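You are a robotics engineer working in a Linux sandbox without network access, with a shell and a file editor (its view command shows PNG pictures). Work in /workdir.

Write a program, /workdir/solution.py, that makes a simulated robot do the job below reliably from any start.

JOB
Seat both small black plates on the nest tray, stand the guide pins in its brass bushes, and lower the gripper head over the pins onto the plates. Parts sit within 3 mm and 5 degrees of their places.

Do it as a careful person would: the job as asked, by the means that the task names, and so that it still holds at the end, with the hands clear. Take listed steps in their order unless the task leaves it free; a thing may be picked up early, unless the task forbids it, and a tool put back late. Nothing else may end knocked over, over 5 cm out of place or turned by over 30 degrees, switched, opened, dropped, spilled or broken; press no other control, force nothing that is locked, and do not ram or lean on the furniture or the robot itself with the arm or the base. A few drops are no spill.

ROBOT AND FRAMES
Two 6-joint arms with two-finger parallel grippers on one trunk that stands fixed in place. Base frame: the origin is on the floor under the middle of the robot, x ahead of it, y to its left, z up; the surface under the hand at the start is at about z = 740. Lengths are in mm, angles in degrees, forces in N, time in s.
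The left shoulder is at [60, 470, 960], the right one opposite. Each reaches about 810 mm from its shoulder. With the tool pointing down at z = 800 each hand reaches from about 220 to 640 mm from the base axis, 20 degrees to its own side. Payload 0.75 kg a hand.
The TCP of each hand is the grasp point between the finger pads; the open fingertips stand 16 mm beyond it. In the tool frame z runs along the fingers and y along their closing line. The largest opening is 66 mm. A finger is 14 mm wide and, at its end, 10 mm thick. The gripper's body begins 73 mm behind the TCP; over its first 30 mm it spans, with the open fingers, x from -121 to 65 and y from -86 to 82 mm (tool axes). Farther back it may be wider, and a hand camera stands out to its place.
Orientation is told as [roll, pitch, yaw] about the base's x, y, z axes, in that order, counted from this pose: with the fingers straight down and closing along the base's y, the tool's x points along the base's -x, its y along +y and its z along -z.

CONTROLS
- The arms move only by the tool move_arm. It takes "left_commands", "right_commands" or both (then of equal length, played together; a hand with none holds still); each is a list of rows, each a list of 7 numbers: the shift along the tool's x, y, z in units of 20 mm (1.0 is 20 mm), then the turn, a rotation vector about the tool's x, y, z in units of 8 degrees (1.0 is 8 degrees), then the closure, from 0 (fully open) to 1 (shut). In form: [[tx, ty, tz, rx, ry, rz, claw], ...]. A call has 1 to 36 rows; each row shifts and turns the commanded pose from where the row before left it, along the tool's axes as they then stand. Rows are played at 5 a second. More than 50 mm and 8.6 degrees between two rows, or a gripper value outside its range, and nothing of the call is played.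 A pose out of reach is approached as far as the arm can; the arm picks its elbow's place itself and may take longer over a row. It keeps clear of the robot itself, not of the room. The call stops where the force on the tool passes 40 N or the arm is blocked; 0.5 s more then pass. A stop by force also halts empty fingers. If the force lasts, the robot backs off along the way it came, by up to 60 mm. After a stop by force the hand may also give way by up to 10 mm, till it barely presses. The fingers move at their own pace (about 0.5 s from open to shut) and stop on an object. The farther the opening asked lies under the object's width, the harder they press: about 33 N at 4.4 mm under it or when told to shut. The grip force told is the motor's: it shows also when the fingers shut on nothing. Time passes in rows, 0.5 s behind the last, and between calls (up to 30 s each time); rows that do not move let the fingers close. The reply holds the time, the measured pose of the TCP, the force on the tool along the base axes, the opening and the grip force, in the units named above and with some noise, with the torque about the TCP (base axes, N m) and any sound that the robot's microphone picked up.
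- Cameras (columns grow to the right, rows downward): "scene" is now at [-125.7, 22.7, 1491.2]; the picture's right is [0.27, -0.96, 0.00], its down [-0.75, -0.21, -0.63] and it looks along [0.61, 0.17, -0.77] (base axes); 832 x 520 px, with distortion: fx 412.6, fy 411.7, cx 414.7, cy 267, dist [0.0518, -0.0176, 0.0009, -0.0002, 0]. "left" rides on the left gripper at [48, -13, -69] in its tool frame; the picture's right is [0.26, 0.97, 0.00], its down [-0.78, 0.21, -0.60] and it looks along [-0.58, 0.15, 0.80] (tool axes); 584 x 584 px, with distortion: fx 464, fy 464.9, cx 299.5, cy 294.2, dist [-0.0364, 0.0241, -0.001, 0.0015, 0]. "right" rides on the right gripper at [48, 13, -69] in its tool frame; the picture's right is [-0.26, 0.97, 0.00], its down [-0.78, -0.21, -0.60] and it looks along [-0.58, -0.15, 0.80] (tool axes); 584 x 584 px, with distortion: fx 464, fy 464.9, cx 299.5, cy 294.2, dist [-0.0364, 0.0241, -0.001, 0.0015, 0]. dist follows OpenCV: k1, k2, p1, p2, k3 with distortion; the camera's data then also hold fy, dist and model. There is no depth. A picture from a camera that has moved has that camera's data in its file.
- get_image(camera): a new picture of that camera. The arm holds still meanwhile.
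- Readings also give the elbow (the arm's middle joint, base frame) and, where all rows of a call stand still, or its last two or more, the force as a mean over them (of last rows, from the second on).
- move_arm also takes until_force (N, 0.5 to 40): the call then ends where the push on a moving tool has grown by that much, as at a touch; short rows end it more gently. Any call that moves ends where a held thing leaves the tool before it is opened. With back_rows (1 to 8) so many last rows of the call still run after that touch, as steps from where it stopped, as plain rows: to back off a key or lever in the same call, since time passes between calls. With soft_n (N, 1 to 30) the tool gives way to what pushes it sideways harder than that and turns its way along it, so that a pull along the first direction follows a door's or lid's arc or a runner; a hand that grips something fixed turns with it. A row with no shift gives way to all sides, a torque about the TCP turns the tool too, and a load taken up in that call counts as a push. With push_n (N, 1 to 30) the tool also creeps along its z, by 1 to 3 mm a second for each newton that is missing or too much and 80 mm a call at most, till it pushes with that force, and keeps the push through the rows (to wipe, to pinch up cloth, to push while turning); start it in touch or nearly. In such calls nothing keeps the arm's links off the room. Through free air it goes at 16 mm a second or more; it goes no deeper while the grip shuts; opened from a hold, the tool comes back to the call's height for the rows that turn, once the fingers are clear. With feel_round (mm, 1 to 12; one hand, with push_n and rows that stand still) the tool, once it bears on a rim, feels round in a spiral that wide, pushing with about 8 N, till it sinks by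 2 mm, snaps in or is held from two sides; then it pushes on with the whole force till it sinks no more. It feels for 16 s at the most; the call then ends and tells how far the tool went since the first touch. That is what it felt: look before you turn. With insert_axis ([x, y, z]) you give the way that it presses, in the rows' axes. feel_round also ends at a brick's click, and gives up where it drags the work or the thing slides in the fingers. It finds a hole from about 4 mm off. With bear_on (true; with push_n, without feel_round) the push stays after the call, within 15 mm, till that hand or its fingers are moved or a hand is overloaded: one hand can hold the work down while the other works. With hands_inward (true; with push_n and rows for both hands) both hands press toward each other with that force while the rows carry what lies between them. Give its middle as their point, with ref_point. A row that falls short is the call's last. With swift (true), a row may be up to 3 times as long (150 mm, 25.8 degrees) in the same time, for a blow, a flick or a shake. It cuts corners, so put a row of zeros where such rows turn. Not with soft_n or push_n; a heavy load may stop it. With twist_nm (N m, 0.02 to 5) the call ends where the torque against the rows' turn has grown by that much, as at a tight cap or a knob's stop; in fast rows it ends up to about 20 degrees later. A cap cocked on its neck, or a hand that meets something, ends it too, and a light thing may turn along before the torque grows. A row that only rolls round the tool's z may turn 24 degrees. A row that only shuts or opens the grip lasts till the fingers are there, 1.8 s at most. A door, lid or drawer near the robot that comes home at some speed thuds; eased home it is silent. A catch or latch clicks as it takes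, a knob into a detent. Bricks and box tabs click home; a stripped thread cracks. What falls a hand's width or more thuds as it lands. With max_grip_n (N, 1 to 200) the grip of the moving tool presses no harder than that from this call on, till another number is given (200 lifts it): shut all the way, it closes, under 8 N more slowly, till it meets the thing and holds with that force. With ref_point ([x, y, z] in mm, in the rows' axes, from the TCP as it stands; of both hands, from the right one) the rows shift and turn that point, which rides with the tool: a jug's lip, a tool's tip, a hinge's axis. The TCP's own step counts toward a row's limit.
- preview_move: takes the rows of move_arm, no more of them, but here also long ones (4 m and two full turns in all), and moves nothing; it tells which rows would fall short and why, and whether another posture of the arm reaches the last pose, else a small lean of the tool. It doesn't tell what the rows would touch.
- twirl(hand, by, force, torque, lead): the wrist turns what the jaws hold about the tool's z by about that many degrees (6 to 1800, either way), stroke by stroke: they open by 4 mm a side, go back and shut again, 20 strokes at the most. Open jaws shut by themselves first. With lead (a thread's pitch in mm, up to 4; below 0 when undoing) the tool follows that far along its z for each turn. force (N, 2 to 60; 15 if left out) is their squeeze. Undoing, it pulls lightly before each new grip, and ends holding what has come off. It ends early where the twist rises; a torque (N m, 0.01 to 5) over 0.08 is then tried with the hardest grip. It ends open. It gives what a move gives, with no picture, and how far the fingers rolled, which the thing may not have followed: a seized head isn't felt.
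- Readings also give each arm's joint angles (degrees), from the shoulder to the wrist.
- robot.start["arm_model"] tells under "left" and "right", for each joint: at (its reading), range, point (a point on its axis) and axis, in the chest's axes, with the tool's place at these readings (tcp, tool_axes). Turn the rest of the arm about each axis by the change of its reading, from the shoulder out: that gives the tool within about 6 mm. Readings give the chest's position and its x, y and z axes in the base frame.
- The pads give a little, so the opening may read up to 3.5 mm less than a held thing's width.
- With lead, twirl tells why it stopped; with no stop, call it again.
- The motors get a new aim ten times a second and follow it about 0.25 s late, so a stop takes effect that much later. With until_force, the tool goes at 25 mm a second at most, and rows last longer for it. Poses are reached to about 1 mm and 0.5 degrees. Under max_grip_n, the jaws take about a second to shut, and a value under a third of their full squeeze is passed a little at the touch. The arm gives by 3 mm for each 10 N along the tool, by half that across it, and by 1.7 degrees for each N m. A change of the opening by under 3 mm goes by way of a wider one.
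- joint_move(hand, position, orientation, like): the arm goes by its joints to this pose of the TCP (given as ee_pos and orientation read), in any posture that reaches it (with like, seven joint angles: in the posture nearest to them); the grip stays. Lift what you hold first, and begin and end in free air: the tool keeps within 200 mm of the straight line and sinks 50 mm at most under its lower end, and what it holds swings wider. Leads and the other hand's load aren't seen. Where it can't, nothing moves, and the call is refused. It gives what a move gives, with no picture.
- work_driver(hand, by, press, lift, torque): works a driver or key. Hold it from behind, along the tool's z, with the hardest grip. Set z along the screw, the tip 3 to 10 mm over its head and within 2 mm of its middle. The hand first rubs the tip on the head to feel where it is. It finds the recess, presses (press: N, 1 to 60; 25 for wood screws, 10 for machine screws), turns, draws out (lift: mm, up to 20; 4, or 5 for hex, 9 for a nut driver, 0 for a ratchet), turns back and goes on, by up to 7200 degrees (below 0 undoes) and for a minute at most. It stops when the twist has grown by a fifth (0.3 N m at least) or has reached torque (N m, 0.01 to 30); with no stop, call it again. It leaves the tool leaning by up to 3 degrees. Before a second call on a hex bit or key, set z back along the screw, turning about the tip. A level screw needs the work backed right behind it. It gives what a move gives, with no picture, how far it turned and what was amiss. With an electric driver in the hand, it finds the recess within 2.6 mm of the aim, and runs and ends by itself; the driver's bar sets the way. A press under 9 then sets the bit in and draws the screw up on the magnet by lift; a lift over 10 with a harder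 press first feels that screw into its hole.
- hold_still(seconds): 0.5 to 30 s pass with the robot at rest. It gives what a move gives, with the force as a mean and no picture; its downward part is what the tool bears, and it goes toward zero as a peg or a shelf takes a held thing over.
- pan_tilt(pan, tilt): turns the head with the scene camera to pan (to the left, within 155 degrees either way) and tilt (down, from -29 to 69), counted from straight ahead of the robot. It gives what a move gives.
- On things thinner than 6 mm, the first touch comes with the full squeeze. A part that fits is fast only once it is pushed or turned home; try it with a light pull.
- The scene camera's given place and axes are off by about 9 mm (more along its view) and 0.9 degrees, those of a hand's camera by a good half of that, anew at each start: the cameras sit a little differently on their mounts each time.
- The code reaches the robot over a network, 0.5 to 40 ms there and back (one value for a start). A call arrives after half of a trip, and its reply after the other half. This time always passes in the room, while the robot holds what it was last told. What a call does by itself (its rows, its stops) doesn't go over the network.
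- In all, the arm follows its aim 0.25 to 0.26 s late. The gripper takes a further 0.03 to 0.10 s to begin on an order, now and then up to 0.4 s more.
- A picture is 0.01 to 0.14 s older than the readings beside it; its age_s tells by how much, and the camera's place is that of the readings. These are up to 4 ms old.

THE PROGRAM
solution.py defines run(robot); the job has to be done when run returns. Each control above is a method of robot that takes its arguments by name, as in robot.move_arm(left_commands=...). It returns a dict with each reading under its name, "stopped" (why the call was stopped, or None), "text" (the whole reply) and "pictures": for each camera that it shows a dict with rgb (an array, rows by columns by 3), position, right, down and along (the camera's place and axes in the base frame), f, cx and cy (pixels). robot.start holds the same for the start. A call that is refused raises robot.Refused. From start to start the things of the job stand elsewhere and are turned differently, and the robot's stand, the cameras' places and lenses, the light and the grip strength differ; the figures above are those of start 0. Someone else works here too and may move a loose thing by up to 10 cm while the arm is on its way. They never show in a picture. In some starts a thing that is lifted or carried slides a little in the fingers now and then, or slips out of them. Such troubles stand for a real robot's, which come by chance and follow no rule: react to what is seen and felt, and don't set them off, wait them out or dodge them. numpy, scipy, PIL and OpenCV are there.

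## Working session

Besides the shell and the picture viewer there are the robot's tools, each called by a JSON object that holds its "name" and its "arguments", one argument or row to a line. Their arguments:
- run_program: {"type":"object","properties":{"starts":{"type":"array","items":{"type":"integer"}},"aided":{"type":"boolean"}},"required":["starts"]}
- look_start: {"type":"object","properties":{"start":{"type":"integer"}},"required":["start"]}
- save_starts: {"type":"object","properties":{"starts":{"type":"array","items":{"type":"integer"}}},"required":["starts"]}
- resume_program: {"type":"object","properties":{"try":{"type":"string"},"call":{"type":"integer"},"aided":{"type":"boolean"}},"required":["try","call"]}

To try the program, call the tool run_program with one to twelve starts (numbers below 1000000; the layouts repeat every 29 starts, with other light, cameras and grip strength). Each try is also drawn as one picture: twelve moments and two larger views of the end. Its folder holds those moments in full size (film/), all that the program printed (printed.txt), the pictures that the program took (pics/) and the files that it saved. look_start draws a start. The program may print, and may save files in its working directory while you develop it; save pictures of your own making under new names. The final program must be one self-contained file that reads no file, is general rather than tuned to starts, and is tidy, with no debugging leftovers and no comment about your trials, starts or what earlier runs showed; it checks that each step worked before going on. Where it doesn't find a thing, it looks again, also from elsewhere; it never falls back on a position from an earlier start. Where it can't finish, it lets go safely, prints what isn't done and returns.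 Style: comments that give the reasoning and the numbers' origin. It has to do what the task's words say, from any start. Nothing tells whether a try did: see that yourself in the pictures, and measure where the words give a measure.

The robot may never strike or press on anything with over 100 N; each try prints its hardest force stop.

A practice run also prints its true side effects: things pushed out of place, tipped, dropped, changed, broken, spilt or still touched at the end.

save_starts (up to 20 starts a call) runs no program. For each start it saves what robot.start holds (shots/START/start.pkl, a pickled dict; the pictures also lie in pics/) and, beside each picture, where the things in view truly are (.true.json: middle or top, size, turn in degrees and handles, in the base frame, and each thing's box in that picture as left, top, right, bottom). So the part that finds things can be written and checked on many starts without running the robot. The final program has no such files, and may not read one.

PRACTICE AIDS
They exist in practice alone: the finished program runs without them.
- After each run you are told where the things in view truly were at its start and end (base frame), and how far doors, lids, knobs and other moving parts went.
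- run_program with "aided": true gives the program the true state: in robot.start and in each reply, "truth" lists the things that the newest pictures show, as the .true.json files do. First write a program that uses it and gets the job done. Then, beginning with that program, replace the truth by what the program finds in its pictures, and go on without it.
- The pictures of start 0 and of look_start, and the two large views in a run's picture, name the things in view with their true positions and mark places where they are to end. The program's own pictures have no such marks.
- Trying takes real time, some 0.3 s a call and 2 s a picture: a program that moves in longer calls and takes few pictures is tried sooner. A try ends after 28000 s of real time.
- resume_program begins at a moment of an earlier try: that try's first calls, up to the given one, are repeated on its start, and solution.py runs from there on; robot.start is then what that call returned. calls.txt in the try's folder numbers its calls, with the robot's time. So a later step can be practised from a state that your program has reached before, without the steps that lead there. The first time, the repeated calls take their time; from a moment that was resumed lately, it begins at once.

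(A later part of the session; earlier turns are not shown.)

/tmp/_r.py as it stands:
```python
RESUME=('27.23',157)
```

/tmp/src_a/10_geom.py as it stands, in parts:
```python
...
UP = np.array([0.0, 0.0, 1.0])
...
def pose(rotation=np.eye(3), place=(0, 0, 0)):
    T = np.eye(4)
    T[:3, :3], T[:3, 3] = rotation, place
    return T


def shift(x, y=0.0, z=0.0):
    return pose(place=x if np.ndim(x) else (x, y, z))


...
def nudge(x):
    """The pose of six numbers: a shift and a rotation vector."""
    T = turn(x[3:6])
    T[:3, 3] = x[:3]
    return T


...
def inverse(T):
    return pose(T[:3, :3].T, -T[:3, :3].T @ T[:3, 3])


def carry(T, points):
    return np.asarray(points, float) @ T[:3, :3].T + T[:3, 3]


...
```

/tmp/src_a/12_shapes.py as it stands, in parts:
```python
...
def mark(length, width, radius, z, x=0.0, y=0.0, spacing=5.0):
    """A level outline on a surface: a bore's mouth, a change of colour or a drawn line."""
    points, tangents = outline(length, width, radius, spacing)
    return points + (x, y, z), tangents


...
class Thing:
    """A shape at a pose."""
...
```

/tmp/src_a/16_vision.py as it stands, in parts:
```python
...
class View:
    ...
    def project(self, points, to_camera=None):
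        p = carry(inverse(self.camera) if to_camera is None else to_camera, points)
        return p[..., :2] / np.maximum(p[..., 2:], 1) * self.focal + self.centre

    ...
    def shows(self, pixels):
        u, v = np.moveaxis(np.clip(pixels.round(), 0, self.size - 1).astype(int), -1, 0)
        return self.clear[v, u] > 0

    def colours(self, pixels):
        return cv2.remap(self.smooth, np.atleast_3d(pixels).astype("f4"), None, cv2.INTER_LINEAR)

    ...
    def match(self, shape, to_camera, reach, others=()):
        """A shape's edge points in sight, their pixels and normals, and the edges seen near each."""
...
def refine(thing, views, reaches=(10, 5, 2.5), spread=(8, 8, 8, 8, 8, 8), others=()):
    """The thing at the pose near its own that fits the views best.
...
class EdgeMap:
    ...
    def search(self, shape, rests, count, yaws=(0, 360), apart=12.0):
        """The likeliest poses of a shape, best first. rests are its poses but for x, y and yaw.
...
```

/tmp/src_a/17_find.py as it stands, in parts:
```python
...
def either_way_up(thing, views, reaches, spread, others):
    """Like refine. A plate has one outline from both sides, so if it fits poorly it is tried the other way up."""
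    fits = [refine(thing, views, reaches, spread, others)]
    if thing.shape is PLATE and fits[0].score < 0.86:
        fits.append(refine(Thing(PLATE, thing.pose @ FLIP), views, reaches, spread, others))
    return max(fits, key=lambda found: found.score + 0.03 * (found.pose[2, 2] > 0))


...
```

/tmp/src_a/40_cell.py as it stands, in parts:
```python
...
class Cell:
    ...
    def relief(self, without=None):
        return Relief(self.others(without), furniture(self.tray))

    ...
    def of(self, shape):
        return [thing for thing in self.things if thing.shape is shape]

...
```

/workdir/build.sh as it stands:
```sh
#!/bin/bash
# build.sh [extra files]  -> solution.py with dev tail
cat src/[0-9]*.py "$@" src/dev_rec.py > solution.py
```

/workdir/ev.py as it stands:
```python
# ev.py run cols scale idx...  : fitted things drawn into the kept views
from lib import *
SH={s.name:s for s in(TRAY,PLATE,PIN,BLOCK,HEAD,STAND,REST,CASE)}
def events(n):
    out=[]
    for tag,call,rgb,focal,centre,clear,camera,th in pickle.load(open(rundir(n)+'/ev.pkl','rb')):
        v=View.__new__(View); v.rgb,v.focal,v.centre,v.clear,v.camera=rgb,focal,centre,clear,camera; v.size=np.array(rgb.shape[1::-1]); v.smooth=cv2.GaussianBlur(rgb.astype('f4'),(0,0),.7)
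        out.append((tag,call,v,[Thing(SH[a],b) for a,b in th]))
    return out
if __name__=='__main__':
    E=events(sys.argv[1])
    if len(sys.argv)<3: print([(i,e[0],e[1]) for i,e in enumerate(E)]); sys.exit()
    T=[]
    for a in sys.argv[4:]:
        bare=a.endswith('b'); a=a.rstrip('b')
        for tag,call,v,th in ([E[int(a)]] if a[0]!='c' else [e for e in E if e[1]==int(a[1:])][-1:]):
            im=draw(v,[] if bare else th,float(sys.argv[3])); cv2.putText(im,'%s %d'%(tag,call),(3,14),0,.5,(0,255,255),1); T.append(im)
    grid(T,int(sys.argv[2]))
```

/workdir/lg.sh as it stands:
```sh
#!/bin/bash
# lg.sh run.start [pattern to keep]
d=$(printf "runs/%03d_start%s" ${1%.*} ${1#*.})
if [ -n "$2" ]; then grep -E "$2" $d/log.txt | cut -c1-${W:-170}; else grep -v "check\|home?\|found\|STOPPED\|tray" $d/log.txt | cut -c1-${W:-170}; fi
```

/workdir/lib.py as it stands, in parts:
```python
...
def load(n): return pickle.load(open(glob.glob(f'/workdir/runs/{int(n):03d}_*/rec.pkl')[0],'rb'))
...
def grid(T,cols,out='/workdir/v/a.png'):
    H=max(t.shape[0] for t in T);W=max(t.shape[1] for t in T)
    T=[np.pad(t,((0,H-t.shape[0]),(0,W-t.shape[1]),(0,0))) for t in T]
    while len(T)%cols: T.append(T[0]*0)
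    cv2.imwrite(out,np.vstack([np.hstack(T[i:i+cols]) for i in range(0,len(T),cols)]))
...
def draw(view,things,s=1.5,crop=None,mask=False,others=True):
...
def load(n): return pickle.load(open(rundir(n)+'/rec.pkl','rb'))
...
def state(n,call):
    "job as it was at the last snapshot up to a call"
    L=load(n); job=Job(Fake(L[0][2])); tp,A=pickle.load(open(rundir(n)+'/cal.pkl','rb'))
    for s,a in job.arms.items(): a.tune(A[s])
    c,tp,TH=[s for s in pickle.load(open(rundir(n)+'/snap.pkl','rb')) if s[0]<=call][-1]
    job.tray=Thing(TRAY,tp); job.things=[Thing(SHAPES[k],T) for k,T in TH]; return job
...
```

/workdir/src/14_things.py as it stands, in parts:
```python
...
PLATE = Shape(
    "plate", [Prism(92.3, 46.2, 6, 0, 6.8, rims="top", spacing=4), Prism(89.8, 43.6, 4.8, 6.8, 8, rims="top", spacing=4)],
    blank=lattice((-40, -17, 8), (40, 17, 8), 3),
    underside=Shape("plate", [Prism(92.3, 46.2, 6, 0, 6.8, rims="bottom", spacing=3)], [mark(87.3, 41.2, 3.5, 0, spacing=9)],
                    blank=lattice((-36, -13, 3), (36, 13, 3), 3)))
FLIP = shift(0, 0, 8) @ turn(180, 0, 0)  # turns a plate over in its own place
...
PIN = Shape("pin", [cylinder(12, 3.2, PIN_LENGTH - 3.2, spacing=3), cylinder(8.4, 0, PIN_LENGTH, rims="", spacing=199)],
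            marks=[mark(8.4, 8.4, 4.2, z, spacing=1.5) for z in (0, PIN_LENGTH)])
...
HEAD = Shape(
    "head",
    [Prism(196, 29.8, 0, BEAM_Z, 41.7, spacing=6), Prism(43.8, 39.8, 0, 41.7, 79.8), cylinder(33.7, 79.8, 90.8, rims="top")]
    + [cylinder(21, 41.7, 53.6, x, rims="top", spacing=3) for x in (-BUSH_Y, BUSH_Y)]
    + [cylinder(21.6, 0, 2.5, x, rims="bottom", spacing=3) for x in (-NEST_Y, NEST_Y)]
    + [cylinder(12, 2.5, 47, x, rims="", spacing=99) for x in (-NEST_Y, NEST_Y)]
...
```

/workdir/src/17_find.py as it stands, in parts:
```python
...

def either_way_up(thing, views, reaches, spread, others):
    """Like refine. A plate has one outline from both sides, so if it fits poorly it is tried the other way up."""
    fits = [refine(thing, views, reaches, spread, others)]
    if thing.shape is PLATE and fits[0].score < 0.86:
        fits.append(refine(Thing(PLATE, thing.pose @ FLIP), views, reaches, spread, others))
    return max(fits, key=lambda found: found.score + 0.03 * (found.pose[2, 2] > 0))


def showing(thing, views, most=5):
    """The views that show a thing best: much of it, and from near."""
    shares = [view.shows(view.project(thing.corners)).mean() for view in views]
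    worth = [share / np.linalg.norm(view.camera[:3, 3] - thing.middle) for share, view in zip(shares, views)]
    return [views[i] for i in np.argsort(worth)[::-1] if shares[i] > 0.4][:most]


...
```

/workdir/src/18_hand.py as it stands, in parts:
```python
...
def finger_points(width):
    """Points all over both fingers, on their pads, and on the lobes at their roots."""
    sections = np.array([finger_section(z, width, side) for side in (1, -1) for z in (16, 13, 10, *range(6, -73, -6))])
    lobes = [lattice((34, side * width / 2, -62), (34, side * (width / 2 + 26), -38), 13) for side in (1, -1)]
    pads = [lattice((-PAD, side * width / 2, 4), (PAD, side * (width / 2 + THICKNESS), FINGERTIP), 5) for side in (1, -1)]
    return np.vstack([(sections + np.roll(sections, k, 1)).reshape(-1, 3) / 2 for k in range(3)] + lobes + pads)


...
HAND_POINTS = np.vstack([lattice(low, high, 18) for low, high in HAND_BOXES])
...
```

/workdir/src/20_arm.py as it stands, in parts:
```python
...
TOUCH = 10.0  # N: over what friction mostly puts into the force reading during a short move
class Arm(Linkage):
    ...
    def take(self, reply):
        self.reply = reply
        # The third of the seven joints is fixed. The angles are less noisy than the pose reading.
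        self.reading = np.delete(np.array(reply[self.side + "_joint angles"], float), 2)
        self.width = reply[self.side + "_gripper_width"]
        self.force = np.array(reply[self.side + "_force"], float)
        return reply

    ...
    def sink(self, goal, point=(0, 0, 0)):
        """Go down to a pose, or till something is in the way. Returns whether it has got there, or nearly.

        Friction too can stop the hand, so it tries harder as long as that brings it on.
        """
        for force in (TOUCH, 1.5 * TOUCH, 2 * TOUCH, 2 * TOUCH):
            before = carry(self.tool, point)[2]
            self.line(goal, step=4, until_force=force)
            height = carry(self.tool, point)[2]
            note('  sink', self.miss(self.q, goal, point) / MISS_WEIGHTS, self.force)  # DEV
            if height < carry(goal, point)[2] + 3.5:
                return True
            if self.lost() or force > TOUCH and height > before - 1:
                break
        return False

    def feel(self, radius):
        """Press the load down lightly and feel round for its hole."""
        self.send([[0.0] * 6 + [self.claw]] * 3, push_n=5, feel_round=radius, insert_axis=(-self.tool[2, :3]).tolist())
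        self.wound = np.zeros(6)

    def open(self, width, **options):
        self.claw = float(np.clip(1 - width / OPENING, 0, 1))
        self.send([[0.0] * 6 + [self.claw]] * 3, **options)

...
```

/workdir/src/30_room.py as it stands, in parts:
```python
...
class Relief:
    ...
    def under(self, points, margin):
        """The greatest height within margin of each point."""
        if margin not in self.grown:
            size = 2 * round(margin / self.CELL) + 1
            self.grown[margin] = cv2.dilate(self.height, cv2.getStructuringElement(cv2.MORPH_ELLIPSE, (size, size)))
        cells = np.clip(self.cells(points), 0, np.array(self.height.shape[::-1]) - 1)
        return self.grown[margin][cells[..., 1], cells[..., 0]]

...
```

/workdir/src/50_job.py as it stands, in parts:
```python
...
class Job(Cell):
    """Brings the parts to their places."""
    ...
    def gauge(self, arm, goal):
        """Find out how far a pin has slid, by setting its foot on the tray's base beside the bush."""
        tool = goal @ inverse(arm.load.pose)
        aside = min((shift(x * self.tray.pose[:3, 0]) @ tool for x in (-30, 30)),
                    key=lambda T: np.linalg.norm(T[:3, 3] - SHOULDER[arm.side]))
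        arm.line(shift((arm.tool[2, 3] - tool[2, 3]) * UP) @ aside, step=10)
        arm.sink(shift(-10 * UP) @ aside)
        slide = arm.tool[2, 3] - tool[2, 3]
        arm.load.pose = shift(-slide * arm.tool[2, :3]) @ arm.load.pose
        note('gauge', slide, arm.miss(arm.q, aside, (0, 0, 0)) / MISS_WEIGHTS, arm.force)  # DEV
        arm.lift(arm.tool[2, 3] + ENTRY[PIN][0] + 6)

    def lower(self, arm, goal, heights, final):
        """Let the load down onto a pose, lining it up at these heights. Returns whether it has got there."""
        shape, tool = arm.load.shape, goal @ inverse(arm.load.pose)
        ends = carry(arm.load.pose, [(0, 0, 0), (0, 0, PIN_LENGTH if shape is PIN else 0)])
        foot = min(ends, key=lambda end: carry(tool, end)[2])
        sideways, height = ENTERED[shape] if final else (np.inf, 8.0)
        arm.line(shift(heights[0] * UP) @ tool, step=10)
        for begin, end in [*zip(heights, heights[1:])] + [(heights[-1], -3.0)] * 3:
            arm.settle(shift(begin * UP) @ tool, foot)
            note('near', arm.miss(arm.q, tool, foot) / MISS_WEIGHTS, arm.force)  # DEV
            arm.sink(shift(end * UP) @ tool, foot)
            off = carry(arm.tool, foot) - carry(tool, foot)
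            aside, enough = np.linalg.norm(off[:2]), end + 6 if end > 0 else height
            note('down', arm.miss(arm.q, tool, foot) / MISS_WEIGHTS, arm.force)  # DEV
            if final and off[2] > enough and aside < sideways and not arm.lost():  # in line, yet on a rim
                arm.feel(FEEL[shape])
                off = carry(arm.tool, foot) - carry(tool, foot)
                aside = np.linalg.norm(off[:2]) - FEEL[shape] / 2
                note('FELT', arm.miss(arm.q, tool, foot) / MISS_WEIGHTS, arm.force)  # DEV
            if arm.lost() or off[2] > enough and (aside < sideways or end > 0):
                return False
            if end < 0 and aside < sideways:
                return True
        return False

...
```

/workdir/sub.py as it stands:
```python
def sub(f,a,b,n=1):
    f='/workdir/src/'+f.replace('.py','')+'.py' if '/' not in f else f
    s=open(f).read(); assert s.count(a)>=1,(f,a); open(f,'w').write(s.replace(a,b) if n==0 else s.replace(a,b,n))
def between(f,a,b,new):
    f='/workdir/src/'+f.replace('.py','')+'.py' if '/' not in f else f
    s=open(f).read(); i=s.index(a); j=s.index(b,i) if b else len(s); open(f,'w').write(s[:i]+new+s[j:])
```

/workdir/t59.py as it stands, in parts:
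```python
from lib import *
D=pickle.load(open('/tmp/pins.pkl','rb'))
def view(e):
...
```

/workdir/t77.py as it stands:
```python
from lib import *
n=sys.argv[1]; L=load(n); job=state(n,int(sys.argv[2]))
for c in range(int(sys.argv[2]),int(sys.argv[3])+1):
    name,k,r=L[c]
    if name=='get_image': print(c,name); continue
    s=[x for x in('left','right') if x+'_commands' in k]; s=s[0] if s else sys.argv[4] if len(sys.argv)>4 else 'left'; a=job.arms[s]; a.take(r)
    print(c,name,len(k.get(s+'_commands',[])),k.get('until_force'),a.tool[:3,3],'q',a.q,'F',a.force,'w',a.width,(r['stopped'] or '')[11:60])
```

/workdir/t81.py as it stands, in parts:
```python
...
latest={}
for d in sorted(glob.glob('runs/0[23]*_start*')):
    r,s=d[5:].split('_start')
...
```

```bash
cd /workdir && W=170 ./lg.sh 35.28 'PLAN|PUT|gauge|held|near|down|sink|after|MISHAP|FELT|found pin|hover pin|shut' | sed -n '/PLAN pin/,$p' | head -64; grep gauge runs/035_start2[34]/log.txt
```

```text
[173] PLAN pin 0 0.92 ('left', 12, 24, 28)
[179] hover pin 0.85 0 moved [1.8 0.2 0. ] ([360.0, -113.0, 792.0], -53.0, 0)
[181]   sink [ 0.1 -1.  -0.2 -0.1 -0.1  0.4] [-4.8  7.7  1.2]
[181] down [ 0.1 -1.  -0.2 -0.1 -0.1  0.4] [-4.8  7.7  1.2]
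[183] hover pin 0.85 0 moved [-0.9  0.2 -0.3] ([360.0, -113.0, 792.0], -53.0, 0)
[184] shut 10.60 [ 1.  -1.2  0.2] [-0.7  1.8  1.6]
[187] held 0.66 0.66 48 w 10.60 [-0.7 -0.  -0.4 -0.3 -0.4  0.1] [ 363.6 -112.3  855.4] ([359.0, -112.0, 856.0], -52.0, 0)
[187] PUT True 0.00 28.60 [ 0.2 84.  60.5]
[192] held 0.80 0.80 49 w 10.60 [ 0.2  0.1  0.2  0.2  1.3 -0.1] [369.3 171.5 868.6] ([366.0, 172.0, 868.0], 38.0, 1)
[194]   sink [ 1.2 -1.  11.3 -0.  -0.6 -0.7] [ 0.  -1.2  4.6]
[195]   sink [ 2.5 -0.8 10.7 -0.2 -0.7 -0.6] [ 0.7 -0.4  3.1]
[195] gauge 0.69 [ 2.5 -0.8  0.7 -0.2 -0.7 -0.6] [ 0.7 -0.4  3.1]
[205] near [-0.8  0.1 26.5  0.   0.1  0.1] [0.1 0.8 1.4]
[206]   sink [ 0.1  0.   3.   0.1 -0.1 -0.2] [-5.   1.2  8.9]
[206] down [ 0.1  0.   0.   0.1 -0.1 -0.2] [-5.   1.2  8.9]
[210] after 0.86 78 [ 1.3  0.3 -0.4] tilt 0.21 True ([365.0, 174.0, 801.0], 38.0, 0)
[210] PLAN pin 0 0.10 ('right', 12, 0, 28)
[216] hover pin 0.89 0 moved [-0.6  0.8 -0.3] ([320.0, -142.0, 792.0], -52.0, 0)
[219]   sink [-2.3 -3.2 -5.  -0.7  0.5  0.2] [-0.1 -0.2  0.9]
[220] down [ 0.8  1.6  1.   0.1  0.  -0.2] [ 0.5  0.4 -2.6]
[222] hover pin 0.78 0 moved [ 0.4 -0.  -0.1] ([320.0, -142.0, 792.0], -52.0, 0)
[223] shut 11.50 [0.4 1.6 1.1] [1.2 1.1 0.3]
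[226] held 0.52 0.52 59 w 11.20 [-0.   0.2  0.2  0.2 -0.  -0. ] [ 323.8 -141.4  857.6] ([321.0, -141.0, 836.0], -45.0, 0)
[226] PUT True 0.02 29.20 [ -0.2 -84.   60.5]
[231] held 0.48 0.48 59 w 11.20 [ 0.3  0.2  0.7  0.1 -0.4 -0. ] [369.3   5.9 869.9] ([365.0, 6.0, 848.0], -142.0, 1)
[233]   sink [ 1.1  2.3 31.1  0.4 -0.2 -0.1] [-1.  -1.  -0.6]
[234]   sink [-1.1  2.9 30.1  0.4 -0.1  0. ] [-2.2 -4.9 -0.7]
[235]   sink [-0.9  4.6 29.1  1.  -0.6  0.1] [-1.2 -1.1  0.8]
[236]   sink [-1.9  6.6 27.2  1.4 -0.8  0.9] [-0.9 -2.1 -0.9]
[236] gauge 17.20 [-1.9  6.6 17.2  1.4 -0.8  0.9] [-0.9 -2.1 -0.9]
[239] near [-0.4  0.1 27.3  0.2 -0.1 -0.2] [-5.2 -7.  -0.9]
[240]   sink [ 2.   2.9 22.4  0.6 -0.5 -0.1] [1.2 0.7 3.5]
[241]   sink [ 1.   4.  21.4  0.8 -0.5 -0.1] [1.3 3.2 3.9]
[242]   sink [-0.4  7.4 21.8  1.5 -1.   0.3] [-1.5 -2.4  0.9]
[242] down [-0.4  7.4 18.8  1.5 -1.   0.3] [-1.5 -2.4  0.9]
[248] near [-0.1  0.5 27.5  0.1 -0.   0.1] [ 4.3  6.7 -1. ]
[249]   sink [ 3.7  2.8 20.9  0.9 -0.8  0. ] [-1.7 -1.4  1.5]
[250]   sink [ 1.3  5.4 20.4  1.1 -0.8  0.2] [-0.1 -1.1 -1.3]
[250] down [ 1.3  5.4 17.4  1.1 -0.8  0.2] [-0.1 -1.1 -1.3]
[258] near [-0.3 -1.5 23.9 -0.3  0.2 -0.1] [-3.8 -6.  -1.2]
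[259]   sink [ 4.9 -2.6 -0.  -0.1 -0.1 -0.1] [ 0.5 -0.5  5.9]
[259] down [ 4.9 -2.6 -3.  -0.1 -0.1 -0.1] [ 0.5 -0.5  5.9]
[263] held 0.28 0.28 53 w 11.30 [ 0.5 -0.4 -0.4  0.  -1.  -0. ] [371.2   4.8 846.8] ([371.0, 0.0, 849.0], -139.0, 11)
[265] held 0.31 0.31 53 w 11.30 [-0.3  0.  -0.1 -0.  -0.8 -0. ] [370.8   5.  847.9] ([371.0, 0.0, 850.0], -139.0, 11)
[265] PUT True 0.00 29.30 [ -0.2 -84.   60.5]
[271] held 0.39 0.39 57 w 11.30 [ 0.3  0.1 -0.2  0.2  0.2  0. ] [368.3   3.3 867.4] ([358.0, 4.0, 869.0], 101.0, 9)
[273]   sink [ 0.3  2.5  9.1 -0.1  0.1  0.1] [-1.6 -3.1 -1. ]
[274]   sink [ 1.1  2.1  8.4  0.6 -0.3  0.1] [-2.6 -3.9 -0.9]
[274] gauge -1.61 [ 1.1  2.1 -1.6  0.6 -0.3  0.1] [-2.6 -3.9 -0.9]
[284] near [-0.4  0.4 26.6  0.2  0.1 -0. ] [1.3 1.4 1.2]
[285]   sink [-5.1  3.3  2.7  0.3  0.2  0.6] [-0.4  0.2  9.8]
[285] down [-5.1  3.3 -0.3  0.3  0.2  0.6] [-0.4  0.2  9.8]
[293] near [-0.8 -0.8 24.   0.  -0.1  0.1] [ 4.2  6.  -3.1]
[294]   sink [-4.4 -4.8  4.5 -0.7  0.6  0.2] [-2.  -3.2 -0.1]
[295]   sink [-2.2 -2.2  3.7 -0.5  0.4  0. ] [5.2 9.7 3.1]
[295] down [-2.2 -2.2  0.7 -0.5  0.4  0. ] [5.2 9.7 3.1]
[299] after 0.25 82 [ 1.9  0.2 -0.2] tilt 0.94 True ([405.0, -58.0, 746.0], -71.0, 90)
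[299] MISHAP the pin isn't where it was put
[351]   found pin 0.75 [629.6  96.5 740. ] [-68.8  63.5  76.4] ([405.0, -58.0, 746.0], -71.0, 90)
[351] PLAN pin 0 10.81 ('left', 12, 28, 18)
[357] hover pin 0.22 78 moved [-3.9  0.1 -0.1] ([405.0, -58.0, 746.0], -71.0, 90)
[357] MISHAP the pin is no longer where it was
[480]   found pin 0.63 [ 476.  -254.5  766.2] [-67.5  70.   67.9] ([405.0, -58.0, 746.0], -71.0, 90)
[480] PLAN pin 0 4.59 ('right', 12, 40, 28)
runs/035_start23/log.txt:[501] gauge -0.45 [-0.1  1.  -0.4  0.1  0.   0.2] [-2.5  1.4  7.1]
runs/035_start23/log.txt:[533] gauge 0.30 [ 2.1 -2.3  0.3 -0.3 -0.5  0.1] [-1.9  1.4  5.2]
runs/035_start24/log.txt:[188] gauge 21.90 [ 0.7 -0.1 21.9 -0.1 -0.  -0. ] [-0.3  0.4  4.6]
runs/035_start24/log.txt:[228] gauge -0.73 [-0.5 -1.7 -0.7 -0.4 -0.1  0. ] [-0.9  0.8  1.8]
```

```bash
cd /workdir && cat > t83.py <<'E'
# collect held-pin pictures with the pose that it was gripped in and the truth
from ev import *
import re
D=[]
for d in sorted(glob.glob('runs/0[23]*_start*')):
    r,s=d[5:].split('_start'); n='%d.%s'%(int(r),s)
    if int(r)<24 or int(r) in (29,31) or not os.path.exists(d+'/ev.pkl'): continue
    log={int(l[1:l.index(']')]):l for l in open(d+'/log.txt') if '] held ' in l}
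    E=[e for e in events(n) if e[3] and e[3][0].shape is PIN and e[0] in('held','hover')]
    first=None;ref=None
    for tag,call,v,th in E:
        if tag=='hover': first=None; ref=(v,th[0].pose); continue
        m=re.match(r'\[(\d+)\] held .* w (\d+\.\d+) \[(.*?)\] \[(.*?)\] \(\[(.*?)\], (.*?), (.*?)\)',log.get(call,''))
        if not m: continue
        if first is None: first=inverse(nudge(np.array(m[3].split(),float)))@th[0].pose; k=0
        else: k+=1
        if k>5: continue
        dz=float(m[4].split()[2])-float(m[5].split(',')[2]); ax=first[:3,2]*np.sign(first[2,2])
        slide=dz+(th[0].middle-carry(first,PIN.middle))@ax
        D.append(dict(n=n,call=call,v=v,T=first,w=float(m[2]),slide=slide,tilt=float(m[7]),fit=th[0].pose,ref=ref,k=k))
for d in D: del d['v'].smooth
for d in D:
    if hasattr(d['ref'][0],'smooth'): del d['ref'][0].smooth
pickle.dump([{**d,'v':d['v'].__dict__,'ref':(d['ref'][0].__dict__,d['ref'][1])} for d in D],open('/tmp/pins.pkl','wb')); print(len(D))
I=[]
for d in [d for d in D if d['k']==1][::2][:24]+[d for d in D if d['tilt']>4 and d['tilt']<40][:4]:
    ax=d['T'][:3,2]*np.sign(d['T'][2,2]); top=carry(d['T'],PIN.middle)-ax*(47-d['slide']); u,w=d['v'].project(top).astype(int)
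    im=np.pad(d['v'].rgb[...,::-1],((100,100),(100,100),(0,0)))[max(w-10,0):w+190,u:u+200].copy(); cv2.putText(im,'%s %.0f %.0f'%(d['n'],d['slide'],d['tilt']),(2,12),0,.45,(0,255,255)); I.append(im)
grid(I,7)
E
python t83.py
```

```text
150
```

View /workdir/v/a.png

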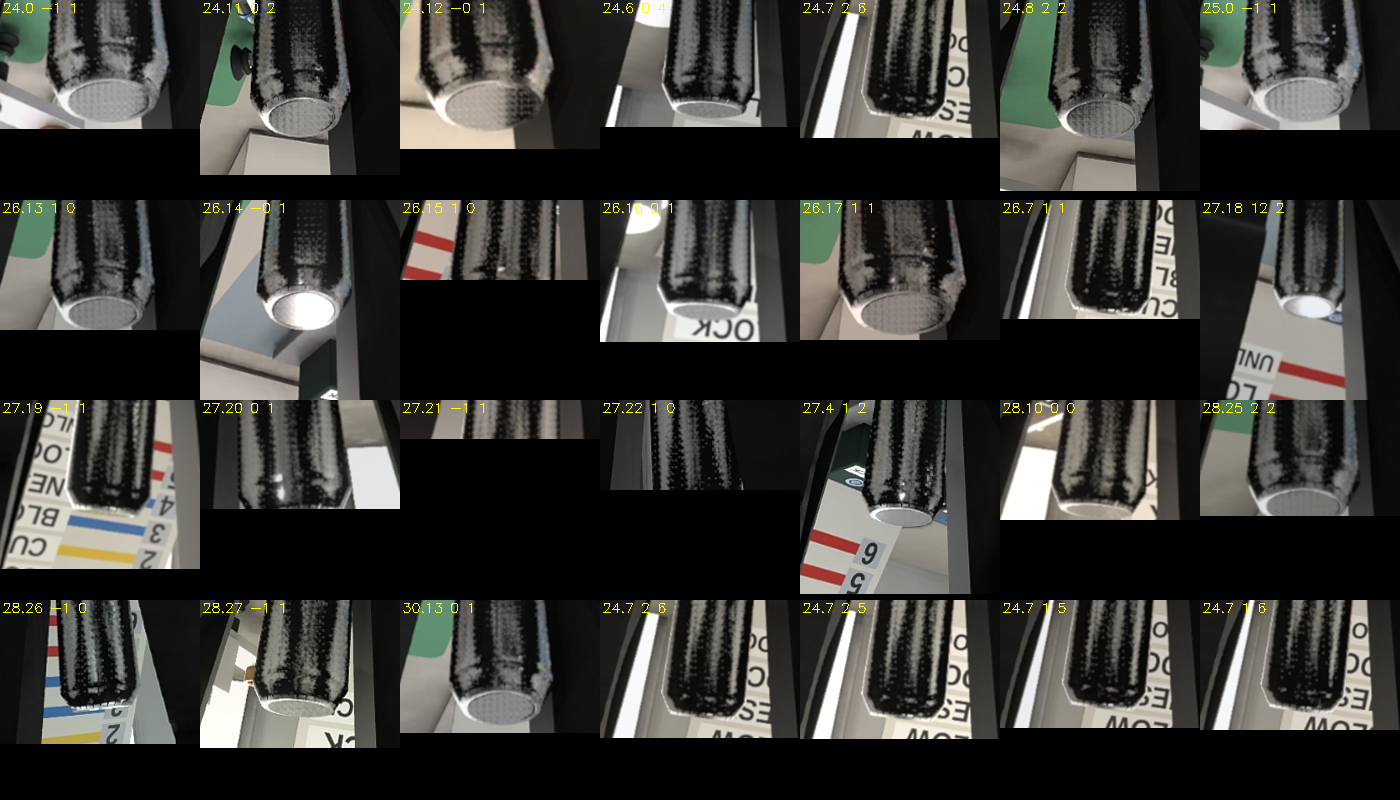

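```bash
cd /workdir && cat rs.sh resume_tail.py; W=150 ./lg.sh 35.23 'MISHAP|PLAN|PUT|shut|after|found plate|FELT' | head -70
```

```text
#!/bin/bash
# rs.sh run.start call [extra.py] : build solution that resumes from a snapshot
echo "RESUME=('$1',$2)" > /tmp/_r.py; shift; shift
./build.sh /tmp/_r.py resume_tail.py "$@"


# ---- DEV resume harness
import pickle as _pk, glob as _gl
def resumed(robot):
    d=_gl.glob('/workdir/runs/%03d_start%s'%(int(RESUME[0].split('.')[0]),RESUME[0].split('.')[1]))[0]
    job=Job(robot); tp,A=_pk.load(open(d+'/cal.pkl','rb'))
    for s,a in job.arms.items(): a.tune(A[s]); a.claw=float(np.clip(1-a.width/OPENING,0,1))
    S={s.name:s for s in (TRAY,PLATE,PIN,HEAD,BLOCK,CASE,REST,STAND)}
    c,tp,TH=[s for s in _pk.load(open(d+'/snap.pkl','rb')) if s[0]<=RESUME[1]][-1]
    job.tray=Thing(TRAY,tp); job.things=[Thing(S[k],T) for k,T in TH]
    return job
def run(robot):
    job=resumed(robot)
    try:
        job.work(); print('done')
    except (GiveUp,Mishap) as e: print('stopped',e)
[70]   found plate 0.80 [316.6 -32.6 750.7] [   8.5  -28.1 -145. ] ([310.0, -35.0, 752.0], -58.0, 22)
[70]   found plate 0.80 [588.9 110.  741.3] [  0.3  -0.1 112.1] ([584.0, 103.0, 744.0], -159.0, 0)
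[70] PLAN plate 1 3.96 ('left', 46, 25, 54)
[82] shut 44.90 [-0.9 -2.5  2.8] [-2.8  4.2  7.4]
[85] PUT True 0.33 62.90 [  0.5 -32.   32. ]
[104] after 0.81 88 [-0.1 -0.1 -0.2] tilt 1.16 True ([315.0, 208.0, 772.0], -90.0, 0)
[104] PLAN plate 0 2.70 ('left', 46, 24, 62)
[115] shut 45.20 [ 0.9  0.4 -0.1] [-7.1  3.5  1.1]
[118] MISHAP the plate slipped out of the fingers
[131]   found plate 0.89 [592.2 109.4 741.4] [  1.3   0.3 106.5] ([587.0, 102.0, 744.0], -164.0, 0)
[131] PLAN plate 0 4.96 ('left', 46, 11, 62)
[143] shut 45.30 [ 0.1 -0.9 -0. ] [ 2.4 -1.4 -2.8]
[146] PUT True 1.50 55.30 [-0.5 32.  32. ]
[147] MISHAP the left arm was stopped on its way: stopped in row 4 (left hand): the held thing left the tool; the commanded pose is now the measured o
[160]   found plate 0.78 [563.7 127.6 739.5] [  1.6   3.6 122.2] ([558.0, 120.0, 744.0], 32.0, 180)
[160] PLAN plate 0 2.17 ('left', 46, 13, 62)
[165] PLAN plate 0 22.51 ('left', 49, 41, np.float64(54.5601808563923))
[171] MISHAP the plate is no longer where it was
[184]   found plate 0.80 [635.8  98.8 744.4] [  1.4   0.7 122.5] ([631.0, 91.0, 744.0], 32.0, 180)
[184] PLAN plate 0 4.82 ('left', 46, 32, 62)
[196] shut 61.70 [ 0.5  0.8 31.4] [-5.1  2.5  1.9]
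[198] MISHAP the fingers didn't get hold of the plate
[211] PLAN plate 0 7.82 ('left', 46, 32, 62)
[225] shut 62.00 [ 1.  -0.7 31.6] [-2.2  1.4  1. ]
[227] MISHAP the fingers didn't get hold of the plate
[240] PLAN plate 0 8.78 ('left', 46, 23, 62)
[245] PLAN plate 0 17.99 ('left', 46, 33, 62)
[251] PLAN plate 0 11.12 ('left', 46, 25, 62)
[267] shut 62.00 [ 2.  -1.6 34. ] [-6.3  2.9  1.2]
[269] MISHAP the fingers didn't get hold of the plate
[282] PLAN plate 0 14.12 ('left', 46, 25, 62)
[295] shut 61.80 [ 0.4  0.1 31.6] [-7.1  4.   1.2]
[297] MISHAP the fingers didn't get hold of the plate
[310] PLAN plate 0 15.42 ('left', 49, 35, np.float64(64.5601808563923))
[315] PLAN plate 0 24.19 ('left', 46, 33, 62)
[321] PLAN plate 0 15.49 ('left', 49, 35, np.float64(64.5601808563923))
[327] PLAN plate 0 24.14 ('left', 46, 33, 62)
[339] shut 45.40 [-0.7 -1.  -0.2] [-1.9  0.7  3.1]
[342] PUT False 8.29 63.40 [128.  102.   45.5]
[361] after -0.15 97 [-2.6 -1.2 -0.7] tilt 0.62 False ([446.0, 299.0, 744.0], -1.0, 0)
[361] MISHAP the plate isn't where it was put
[374]   found plate 0.89 [448.3 303.9 742.1] [  0.6  -2.  -90.3] ([446.0, 299.0, 744.0], -1.0, 0)
[374] PLAN plate 0 1.78 ('left', 46, 2, 62)
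[389] shut 45.30 [-0.6  1.  -0.2] [-5.9  2.3 11.9]
[392] MISHAP the plate slipped out of the fingers
[405]   found plate 0.85 [450.6 305.4 740.8] [ 5.5  4.6 91.5] ([449.0, 300.0, 744.0], 1.0, 0)
[405] PLAN plate 0 2.01 ('left', 46, 13, 62)
[415] shut 61.10 [ 3.2 -1.5  3.9] [-6.6  3.   5.3]
[417] MISHAP the fingers didn't get hold of the plate
[430] PLAN plate 0 2.88 ('left', 46, 14, 62)
[435] MISHAP the plate is no longer where it was
[449]   found plate 0.92 [450.7 305.3 741.5] [  2.6   0.  -88.5] ([449.0, 300.0, 744.0], 1.0, 0)
[449] PLAN plate 0 2.70 ('left', 46, 26, 62)
[462] shut 45.30 [-0.  -1.3  0.3] [-2.  -1.5  9.6]
[465] PUT True 1.50 55.30 [-0.5 32.  32. ]
[475] after 0.89 108 [-0.4  0.2 -0.2] tilt 0.24 True ([315.0, 272.0, 772.0], 90.0, 0)
[475] PLAN pin 0 0.00 ('left', 12, 0, 28)
[490] shut 11.40 [-1.3  0.3 -0. ] [ 0.9 -0.5  6.3]
[493] PUT True 0.00 29.40 [-1.2 84.  60.5]
[513] after 0.70 82 [ 0.5  0.1 -0.7] tilt 0.80 True ([315.0, 324.0, 801.0], 98.0, 0)
[513] PLAN pin 0 0.00 ('left', 12, 1, 28)
[522] shut 11.30 [-0.6  1.2 -1.2] [-1.2  1.1  2.4]
[525] PUT True 0.00 29.30 [  1.2 -84.   60.5]
[541] after 0.71 82 [ 0.5  0.2 -0.4] tilt 0.96 True ([315.0, 156.0, 801.0], 90.0, 0)
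[541] PLAN head 0 5.31 ('left', 44, 45, 60)
[554] shut 43.90 [ 1.4 -0.7  3.2] [-2.9  3.8  0.8]
[566] after 0.87 210 [ 0.8 -0.6 -0.5] tilt 0.23 True ([387.0, -7.0, 785.0], -175.0, 0)
[566] PLAN head 0 0.88 ('left', 40, 12, 56)
[579] shut 39.80 [ 2.4 -2.2  2.5] [-0.6 -0.2  7.5]
[590] after 0.79 154 [-1.  -0.4 -0.6] tilt 0.24 True ([313.0, 8.0, 785.0], -174.0, 0)
```

```bash
cd /workdir && python t77.py 35.23 189 196; cat top.py | head -30; python - <<'E'
import sys; sys.argv=['x']
from top import *
job=state('35.23',190); L=load('35.23'); a=job.arms['left']; a.take(L[194][2])
R=job.relief(job.of(PLATE)[-1])
for name,P in (('hand',HAND_POINTS),('fingers',finger_points(62))):
    W=carry(a.tool,P); c=W[:,2]-R.under(W,0); i=c.argmin(); print(name,c[i],P[i],W[i])
for t in job.things: print(t.shape.name,t.middle)
from ev import events
E=[e for e in events('35.23') if e[1] in (189,190,195,196,267)]
grid([draw(e[2],[],.7) for e in E[:3]]+[cv2.resize(cv2.imread(f),(654,409)) for f in sorted(glob.glob('runs/035_start23/film/*'))[3:4]],4)
E
```

```text
189 get_image
190 move_arm 3 None [620.69 127.5  777.83] q [ 25.93  57.06  58.43  29.68  38.78 129.53] F [-4.6  2.4  1.8] w 61.7 
191 move_arm 2 None [620.4  126.46 778.31] q [ 26.13  57.06  58.23  28.98  38.88 130.73] F [-3.   2.3  1.1] w 61.7 
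192 move_arm 2 None [619.03 126.58 776.39] q [ 26.13  57.06  58.63  29.38  38.68 130.23] F [ 1.  -0.3  1.1] w 61.7 
193 move_arm 7 10.0 [625.72 115.91 760.94] q [ 26.73  61.36  53.13  28.78  39.38 131.53] F [-7.3  2.6  1.6] w 61.7 
194 move_arm 2 10.0 [626.31 115.68 759.83] q [ 26.73  61.66  52.73  28.68  39.48 131.73] F [-5.4  3.6  2.3] w 61.7 
195 hold_still 0 None [626.31 115.68 759.83] q [ 26.73  61.66  52.73  28.68  39.48 131.73] F [-5.1  2.5  1.9] w 61.7 
196 get_image
from t32 import *
def top(tray,TH,extra=(),s=1.0,box=(230,830,-330,400),title=''):
    x0,x1,y0,y1=box; im=np.full((int((x1-x0)*s),int((y1-y0)*s),3),255,'u1')
    px=lambda P:np.c_[(y1-P[:,1])*s,(x1-P[:,0])*s].round().astype('i4')
    for b in furniture(tray)[:-3]: cv2.polylines(im,[cv2.convexHull(px(b))],True,(180,180,180))
    for t in [tray]+TH:
        col={'head':(0,0,220),'plate':(0,0,0),'pin':(200,0,0)}.get(t.shape.name,(0,140,0))
        for so in t.shape.solids: cv2.polylines(im,[cv2.convexHull(px(carry(t.pose,so.corners)))],True,col,1,cv2.LINE_AA)
    for sh in SHOULDER.values():
        for r in(600,670,740): cv2.circle(im,tuple(map(int,px(sh[None])[0])),int(r*s),(255,200,150))
    for P,col in extra:
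        for p in px(P): cv2.circle(im,tuple(map(int,p)),1,col,-1)
    cv2.putText(im,title,(5,20),0,.7,(0,0,0),2); return im
if __name__=='__main__':
    grid([top(*world(s),s=.9,title=str(s)) for s in map(int,sys.argv[1:])],3)
{'plate': 1182, 'pin': 29, 'head': 319}
hand 16.083255996412618 [-73.5  32.  -95. ] [538.62 194.96 798.25]
fingers 1.313026061159917 [ -7.5 -41.   16. ] [661.91 135.26 741.31]
head [526.09  -4.08 785.54]
case [447.37 -99.68 748.16]
case [ 324.15 -104.77  748.14]
pin block [345.27  70.95 752.65]
rest [459.69 120.56 748.09]
stand [558.16 251.92 761.12]
pin [369.96  67.66 791.7 ]
pin [320.57  74.15 791.5 ]
plate [318.55 210.99 771.99]
plate [635.79  98.76 744.97]
```

View /workdir/v/a.png

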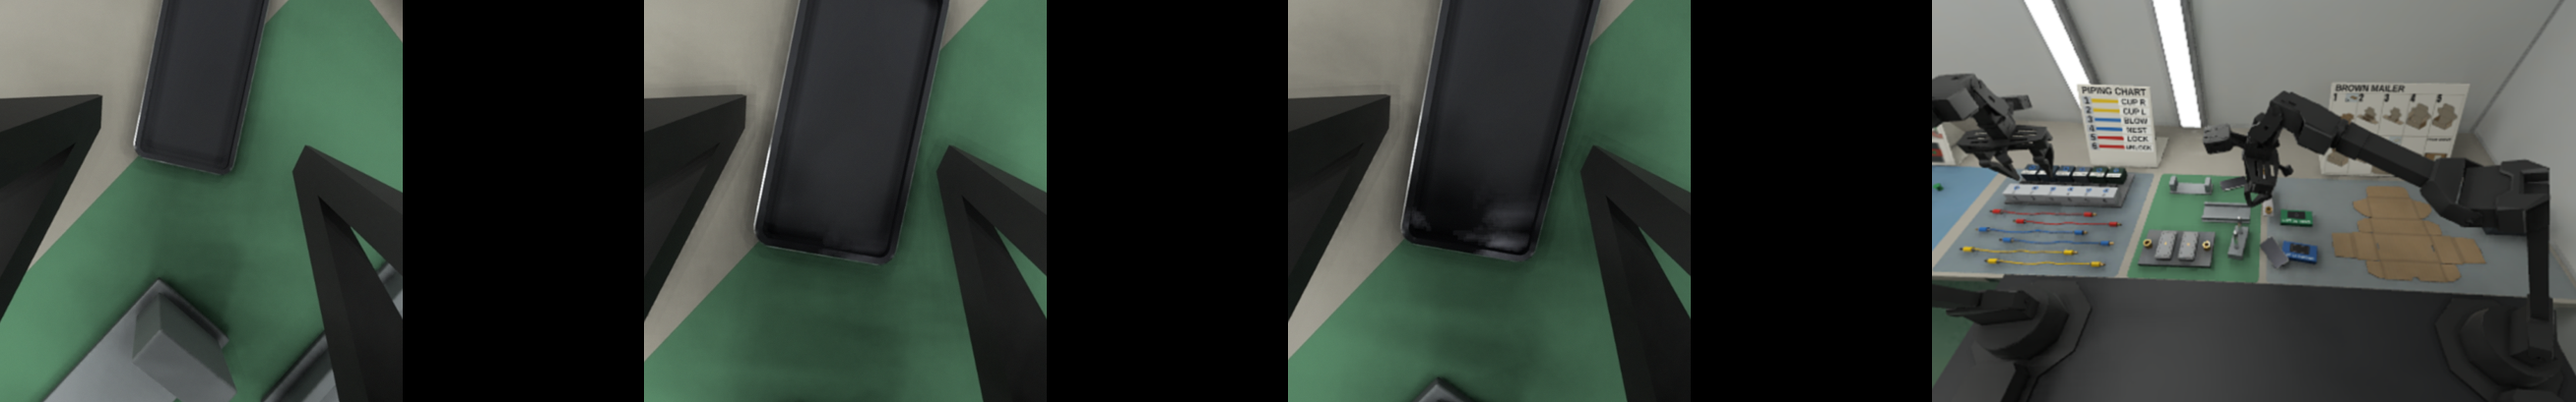

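```bash
cd /workdir && cat > t84.py <<'E'
from ev import *
import re
D=[]
for d in sorted(glob.glob('runs/0[23]*_start*')):
    r,s=d[5:].split('_start'); n='%d.%s'%(int(r),s)
    if int(r)<26 or not os.path.exists(d+'/ev.pkl'): continue
    log={int(l[1:l.index(']')]):l for l in open(d+'/log.txt') if '] hover plate' in l}
    L=None; k=0
    for tag,call,v,th in events(n):
        if tag!='hover' or call not in log: continue
        l=log[call]; sc=float(l.split()[3]); m=re.search(r'\(\[(.*?)\], (.*?), (.*?)\)$',l.strip())
        if sc<0.6: continue
        if m:
            if np.linalg.norm(np.array(eval(m[1]))-th[0].middle)>20: continue
            down=float(m[3])>90
        elif n=='33.0' and call<300: down=True
        else: continue
        k+=1
        if not down and k>4 and sc>0.86: continue
        T=th[0].pose if th[0].pose[2,2]>0 else th[0].pose@FLIP
        f=[refine(Thing(PLATE,P),[v],(8,4,2),(3,3,1.5,1.5,1.5,3)) for P in (T,T@FLIP)]
        # brightness of the bevel against the face just inside it
        b=[]
        for t in f:
            P=t.pose if t.pose[2,2]>0 else t.pose@FLIP
            ring=[v.project(carry(P,mark(92.3-2*i,46.2-2*i,6-i,z,spacing=99)[0] if 0 else mark(92.3,46.2,6,z,spacing=3)[0]*((1-2*i/92.3),(1-2*i/46.2),1))) for i,z in ((.6,7.4),(3,8))]
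            ok=v.shows(ring[0])&v.shows(ring[1]); g=[v.colours(r[None])[0].mean(1)[ok] for r in ring]
            b.append(np.median(g[0]-g[1]) if ok.any() else 0)
        D.append((down,n,call,f[0].score,f[1].score,*b))
pickle.dump(D,open('/tmp/updown.pkl','wb'))
U=np.array([d[3:] for d in D if not d[0]]); print(len(U),'up: diff pct',np.percentile(U[:,0]-U[:,1],[0,2,10,50]),'score',np.percentile(U[:,0],[0,5,50]),'bevel',np.percentile(U[:,2],[0,2,10,50,90]))
for d in D:
    if d[0] or d[3]-d[4]<0.0 or d[5]<8: print(d[:3],np.round(d[3:],2))
E
python t84.py
```

```text
159 up: diff pct [0.06 0.15 0.19 0.25] score [0.73 0.81 0.9 ] bevel [-15.46 -13.76   4.36  33.81  53.69]
(False, '26.13', 96) [ 0.84  0.63 -3.27  0.04]
(False, '26.13', 101) [0.78 0.61 3.86 3.05]
(False, '26.13', 156) [  0.86   0.62 -13.82   0.26]
(False, '26.13', 163) [ 0.83  0.66 -9.59 -2.72]
(False, '26.14', 77) [  0.81   0.66 -13.44   1.1 ]
(False, '26.15', 86) [0.86 0.62 0.33 0.98]
(False, '26.15', 113) [ 0.77  0.55 -2.04 -0.09]
(False, '26.17', 115) [0.86 0.63 3.13 6.  ]
(False, '27.18', 159) [0.82 0.54 5.13 2.03]
(False, '27.18', 166) [ 0.78  0.56 -1.74  1.41]
(False, '27.20', 77) [  0.82   0.59 -14.48   0.65]
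(False, '27.20', 84) [ 0.88  0.62 -5.81 -8.27]
(True, '27.23', 196) [ 0.71  0.89 37.93 66.05]
(True, '27.23', 214) [ 0.71  0.88 39.42 70.86]
(True, '27.23', 239) [ 0.73  0.9  37.78 65.9 ]
(True, '27.23', 265) [ 0.71  0.82 36.21 35.04]
(True, '27.23', 283) [ 0.72  0.91 36.18 71.12]
(True, '27.23', 311) [ 0.72  0.89 35.19 67.43]
(True, '27.23', 337) [ 0.73  0.9  36.82 68.44]
(True, '27.23', 362) [ 0.71  0.88 38.22 71.83]
(True, '27.23', 390) [ 0.7   0.86 34.72 68.72]
(True, '27.23', 397) [ 0.58  0.91 29.22 54.25]
(True, '27.23', 417) [ 0.71  0.9  34.24 63.59]
(True, '27.23', 446) [ 0.73  0.88 31.55 70.23]
(True, '27.23', 474) [ 0.72  0.89 35.14 68.08]
(True, '27.23', 501) [ 0.72  0.89 35.64 72.32]
(True, '27.23', 525) [ 0.73  0.87 34.2  69.21]
(True, '27.23', 553) [ 0.73  0.91 35.12 64.1 ]
(True, '27.23', 579) [ 0.73  0.91 37.4  72.41]
(True, '27.23', 607) [ 0.71  0.9  37.7  64.95]
(True, '27.23', 625) [ 0.72  0.88 30.17 71.48]
(True, '27.23', 653) [ 0.73  0.91 36.8  67.11]
(True, '27.23', 660) [ 0.53  0.91 35.76 53.49]
(True, '27.23', 680) [ 0.7   0.89 36.65 66.29]
(True, '27.23', 709) [ 0.73  0.9  35.23 66.35]
(True, '27.23', 739) [ 0.73  0.87 31.51 64.13]
(True, '27.23', 765) [ 0.7   0.91 37.22 68.56]
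(True, '27.23', 791) [ 0.72  0.88 30.72 63.73]
(True, '27.23', 816) [ 0.74  0.92 33.12 61.89]
(True, '27.23', 844) [ 0.69  0.85 34.3  59.85]
(True, '27.23', 872) [ 0.73  0.88 34.79 69.45]
(True, '27.23', 899) [ 0.69  0.86 32.58 67.26]
(True, '27.23', 925) [ 0.71  0.89 34.68 66.52]
(True, '27.23', 955) [ 0.71  0.88 34.89 69.36]
(True, '27.23', 981) [ 0.71  0.87 32.69 64.54]
(True, '27.23', 1007) [ 0.74  0.89 31.01 62.63]
(True, '27.23', 1034) [ 0.7   0.84 29.74 59.89]
(True, '27.23', 1062) [ 0.72  0.92 35.92 62.93]
(True, '27.23', 1080) [ 0.71  0.88 33.04 74.29]
(True, '27.23', 1087) [ 0.52  0.92 34.02 57.7 ]
(True, '27.23', 1107) [ 0.72  0.88 37.31 65.36]
(True, '27.23', 1135) [ 0.72  0.89 32.99 65.8 ]
(True, '27.23', 1162) [ 0.63  0.86 27.15 63.66]
(True, '27.23', 1180) [ 0.73  0.89 33.57 64.09]
(True, '27.23', 1206) [ 0.7   0.9  35.02 68.64]
(True, '27.23', 1224) [ 0.73  0.9  33.39 65.12]
(True, '27.23', 1250) [ 0.72  0.88 37.54 63.67]
(True, '27.23', 1277) [ 0.72  0.88 32.24 67.26]
(True, '27.23', 1305) [ 0.72  0.89 35.47 67.08]
(True, '27.23', 1332) [ 0.72  0.91 43.62 67.86]
(True, '27.23', 1357) [ 0.71  0.89 36.26 68.41]
(True, '27.23', 1383) [ 0.75  0.91 39.59 64.52]
(True, '27.23', 1413) [ 0.73  0.88 35.34 70.16]
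(True, '27.23', 1441) [ 0.74  0.9  34.07 69.66]
(True, '27.23', 1469) [ 0.73  0.92 36.39 60.87]
(True, '27.23', 1495) [ 0.72  0.87 34.54 66.65]
(True, '27.23', 1523) [ 0.74  0.91 36.87 65.1 ]
(True, '27.23', 1550) [ 0.71  0.87 35.   70.81]
(False, '30.13', 77) [ 0.84  0.65 -2.18  4.59]
(False, '30.13', 82) [  0.73   0.67 -15.46  -8.45]
(False, '30.13', 149) [  0.85   0.64 -14.02   0.23]
(False, '30.18', 137) [0.77 0.51 4.   1.67]
(False, '30.18', 145) [ 0.75  0.56 -5.42 -0.44]
(True, '33.0', 180) [ 0.68  0.86 12.94 21.43]
(True, '33.0', 185) [ 0.61  0.76 19.18 40.93]
(True, '33.0', 212) [ 0.73  0.83 13.91 29.15]
(True, '33.0', 218) [  0.61   0.74 -45.17  21.89]
(True, '33.0', 237) [ 0.61  0.72 20.07 21.29]
(True, '33.1', 135) [  0.59   0.93 -33.47  55.66]
(True, '33.1', 141) [  0.8    0.84 -47.07  24.38]
(True, '33.1', 147) [  0.64   0.9  -36.99  53.59]
(True, '33.1', 153) [  0.76   0.84 -45.91  24.48]
(True, '33.1', 159) [ 0.61  0.87  9.12 15.18]
(True, '33.2', 125) [ 0.48  0.86 10.87 20.4 ]
(True, '33.2', 133) [ 0.58  0.84 34.57 29.17]
(False, '35.23', 81) [0.83 0.55 6.72 6.45]
(True, '35.23', 165) [ 0.73  0.83 29.51 31.97]
(True, '35.23', 189) [ 0.79  0.72 34.29 34.11]
(True, '35.23', 196) [ 0.66  0.77 33.54 32.78]
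(True, '35.23', 216) [ 0.78  0.74 35.11 35.27]
(True, '35.23', 225) [ 0.72  0.77 35.63 35.6 ]
(True, '35.23', 245) [ 0.63  0.76 28.25 22.05]
(True, '35.23', 251) [ 0.8   0.8  36.15 24.35]
(True, '35.23', 257) [ 0.81  0.78 35.66 36.15]
(True, '35.23', 267) [ 0.64  0.78 34.86 33.78]
(True, '35.23', 287) [ 0.84  0.77 33.36 30.84]
(True, '35.23', 295) [ 0.66  0.83 33.26 33.14]
(True, '35.23', 315) [ 0.58  0.79 46.4  38.46]
(True, '35.23', 321) [ 0.78  0.69 35.19 35.62]
(True, '35.23', 327) [ 0.57  0.8  44.44 37.12]
(True, '35.23', 333) [ 0.67  0.82 21.37 19.93]
(True, '35.23', 338) [ 0.65  0.78 34.73 33.05]
(False, '35.23', 435) [0.77 0.67 4.46 2.95]
```

```bash
cd /workdir && cat > /tmp/e.py <<'E'
from sub import *
between('17_find','def either_way_up','def showing','''def either_way_up(thing, views, reaches, spread, others):
    """Like refine. A plate has one outline from both sides, so if it fits poorly it is tried the other way up.

    Taken for the wrong way up, a plate's top scores about 0.25 less, but its underside hardly less at all.
    In doubt it stays as it was thought to be.
    """
    fits = [refine(thing, views, reaches, spread, others)]
    if thing.shape is PLATE and fits[0].score < 0.86:
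        fits.append(refine(Thing(PLATE, thing.pose @ FLIP), views, reaches, spread, others))
    return max(fits, key=lambda found: found.score + 0.1 * (found.pose[2, 2] < 0) + 0.03 * (found is fits[0]))


''')
sub('50_job','''        arm.sink(shift(-10 * UP) @ aside)
''','''        arm.feel(1)
''')
sub('50_job','''            arm.sink(shift(end * UP) @ tool, foot)
''','''            if not (final and shape is PIN):  # a firm touch would lever a pin over in the fingers
                arm.sink(shift(end * UP) @ tool, foot)
''')
sub('20_arm','for force in (TOUCH, 1.5 * TOUCH, 2 * TOUCH, 2 * TOUCH):','for force in (TOUCH, 1.5 * TOUCH, 2 * TOUCH):')
E
PYTHONPATH=. python /tmp/e.py; cat > exp_pins.py <<'E'


_undone=Job.undone
Job.undone=lambda s:[x for x in _undone(s) if x is not HEAD]
E
./rs.sh 35.28 173 exp_pins.py
```

```text
(no output)
```

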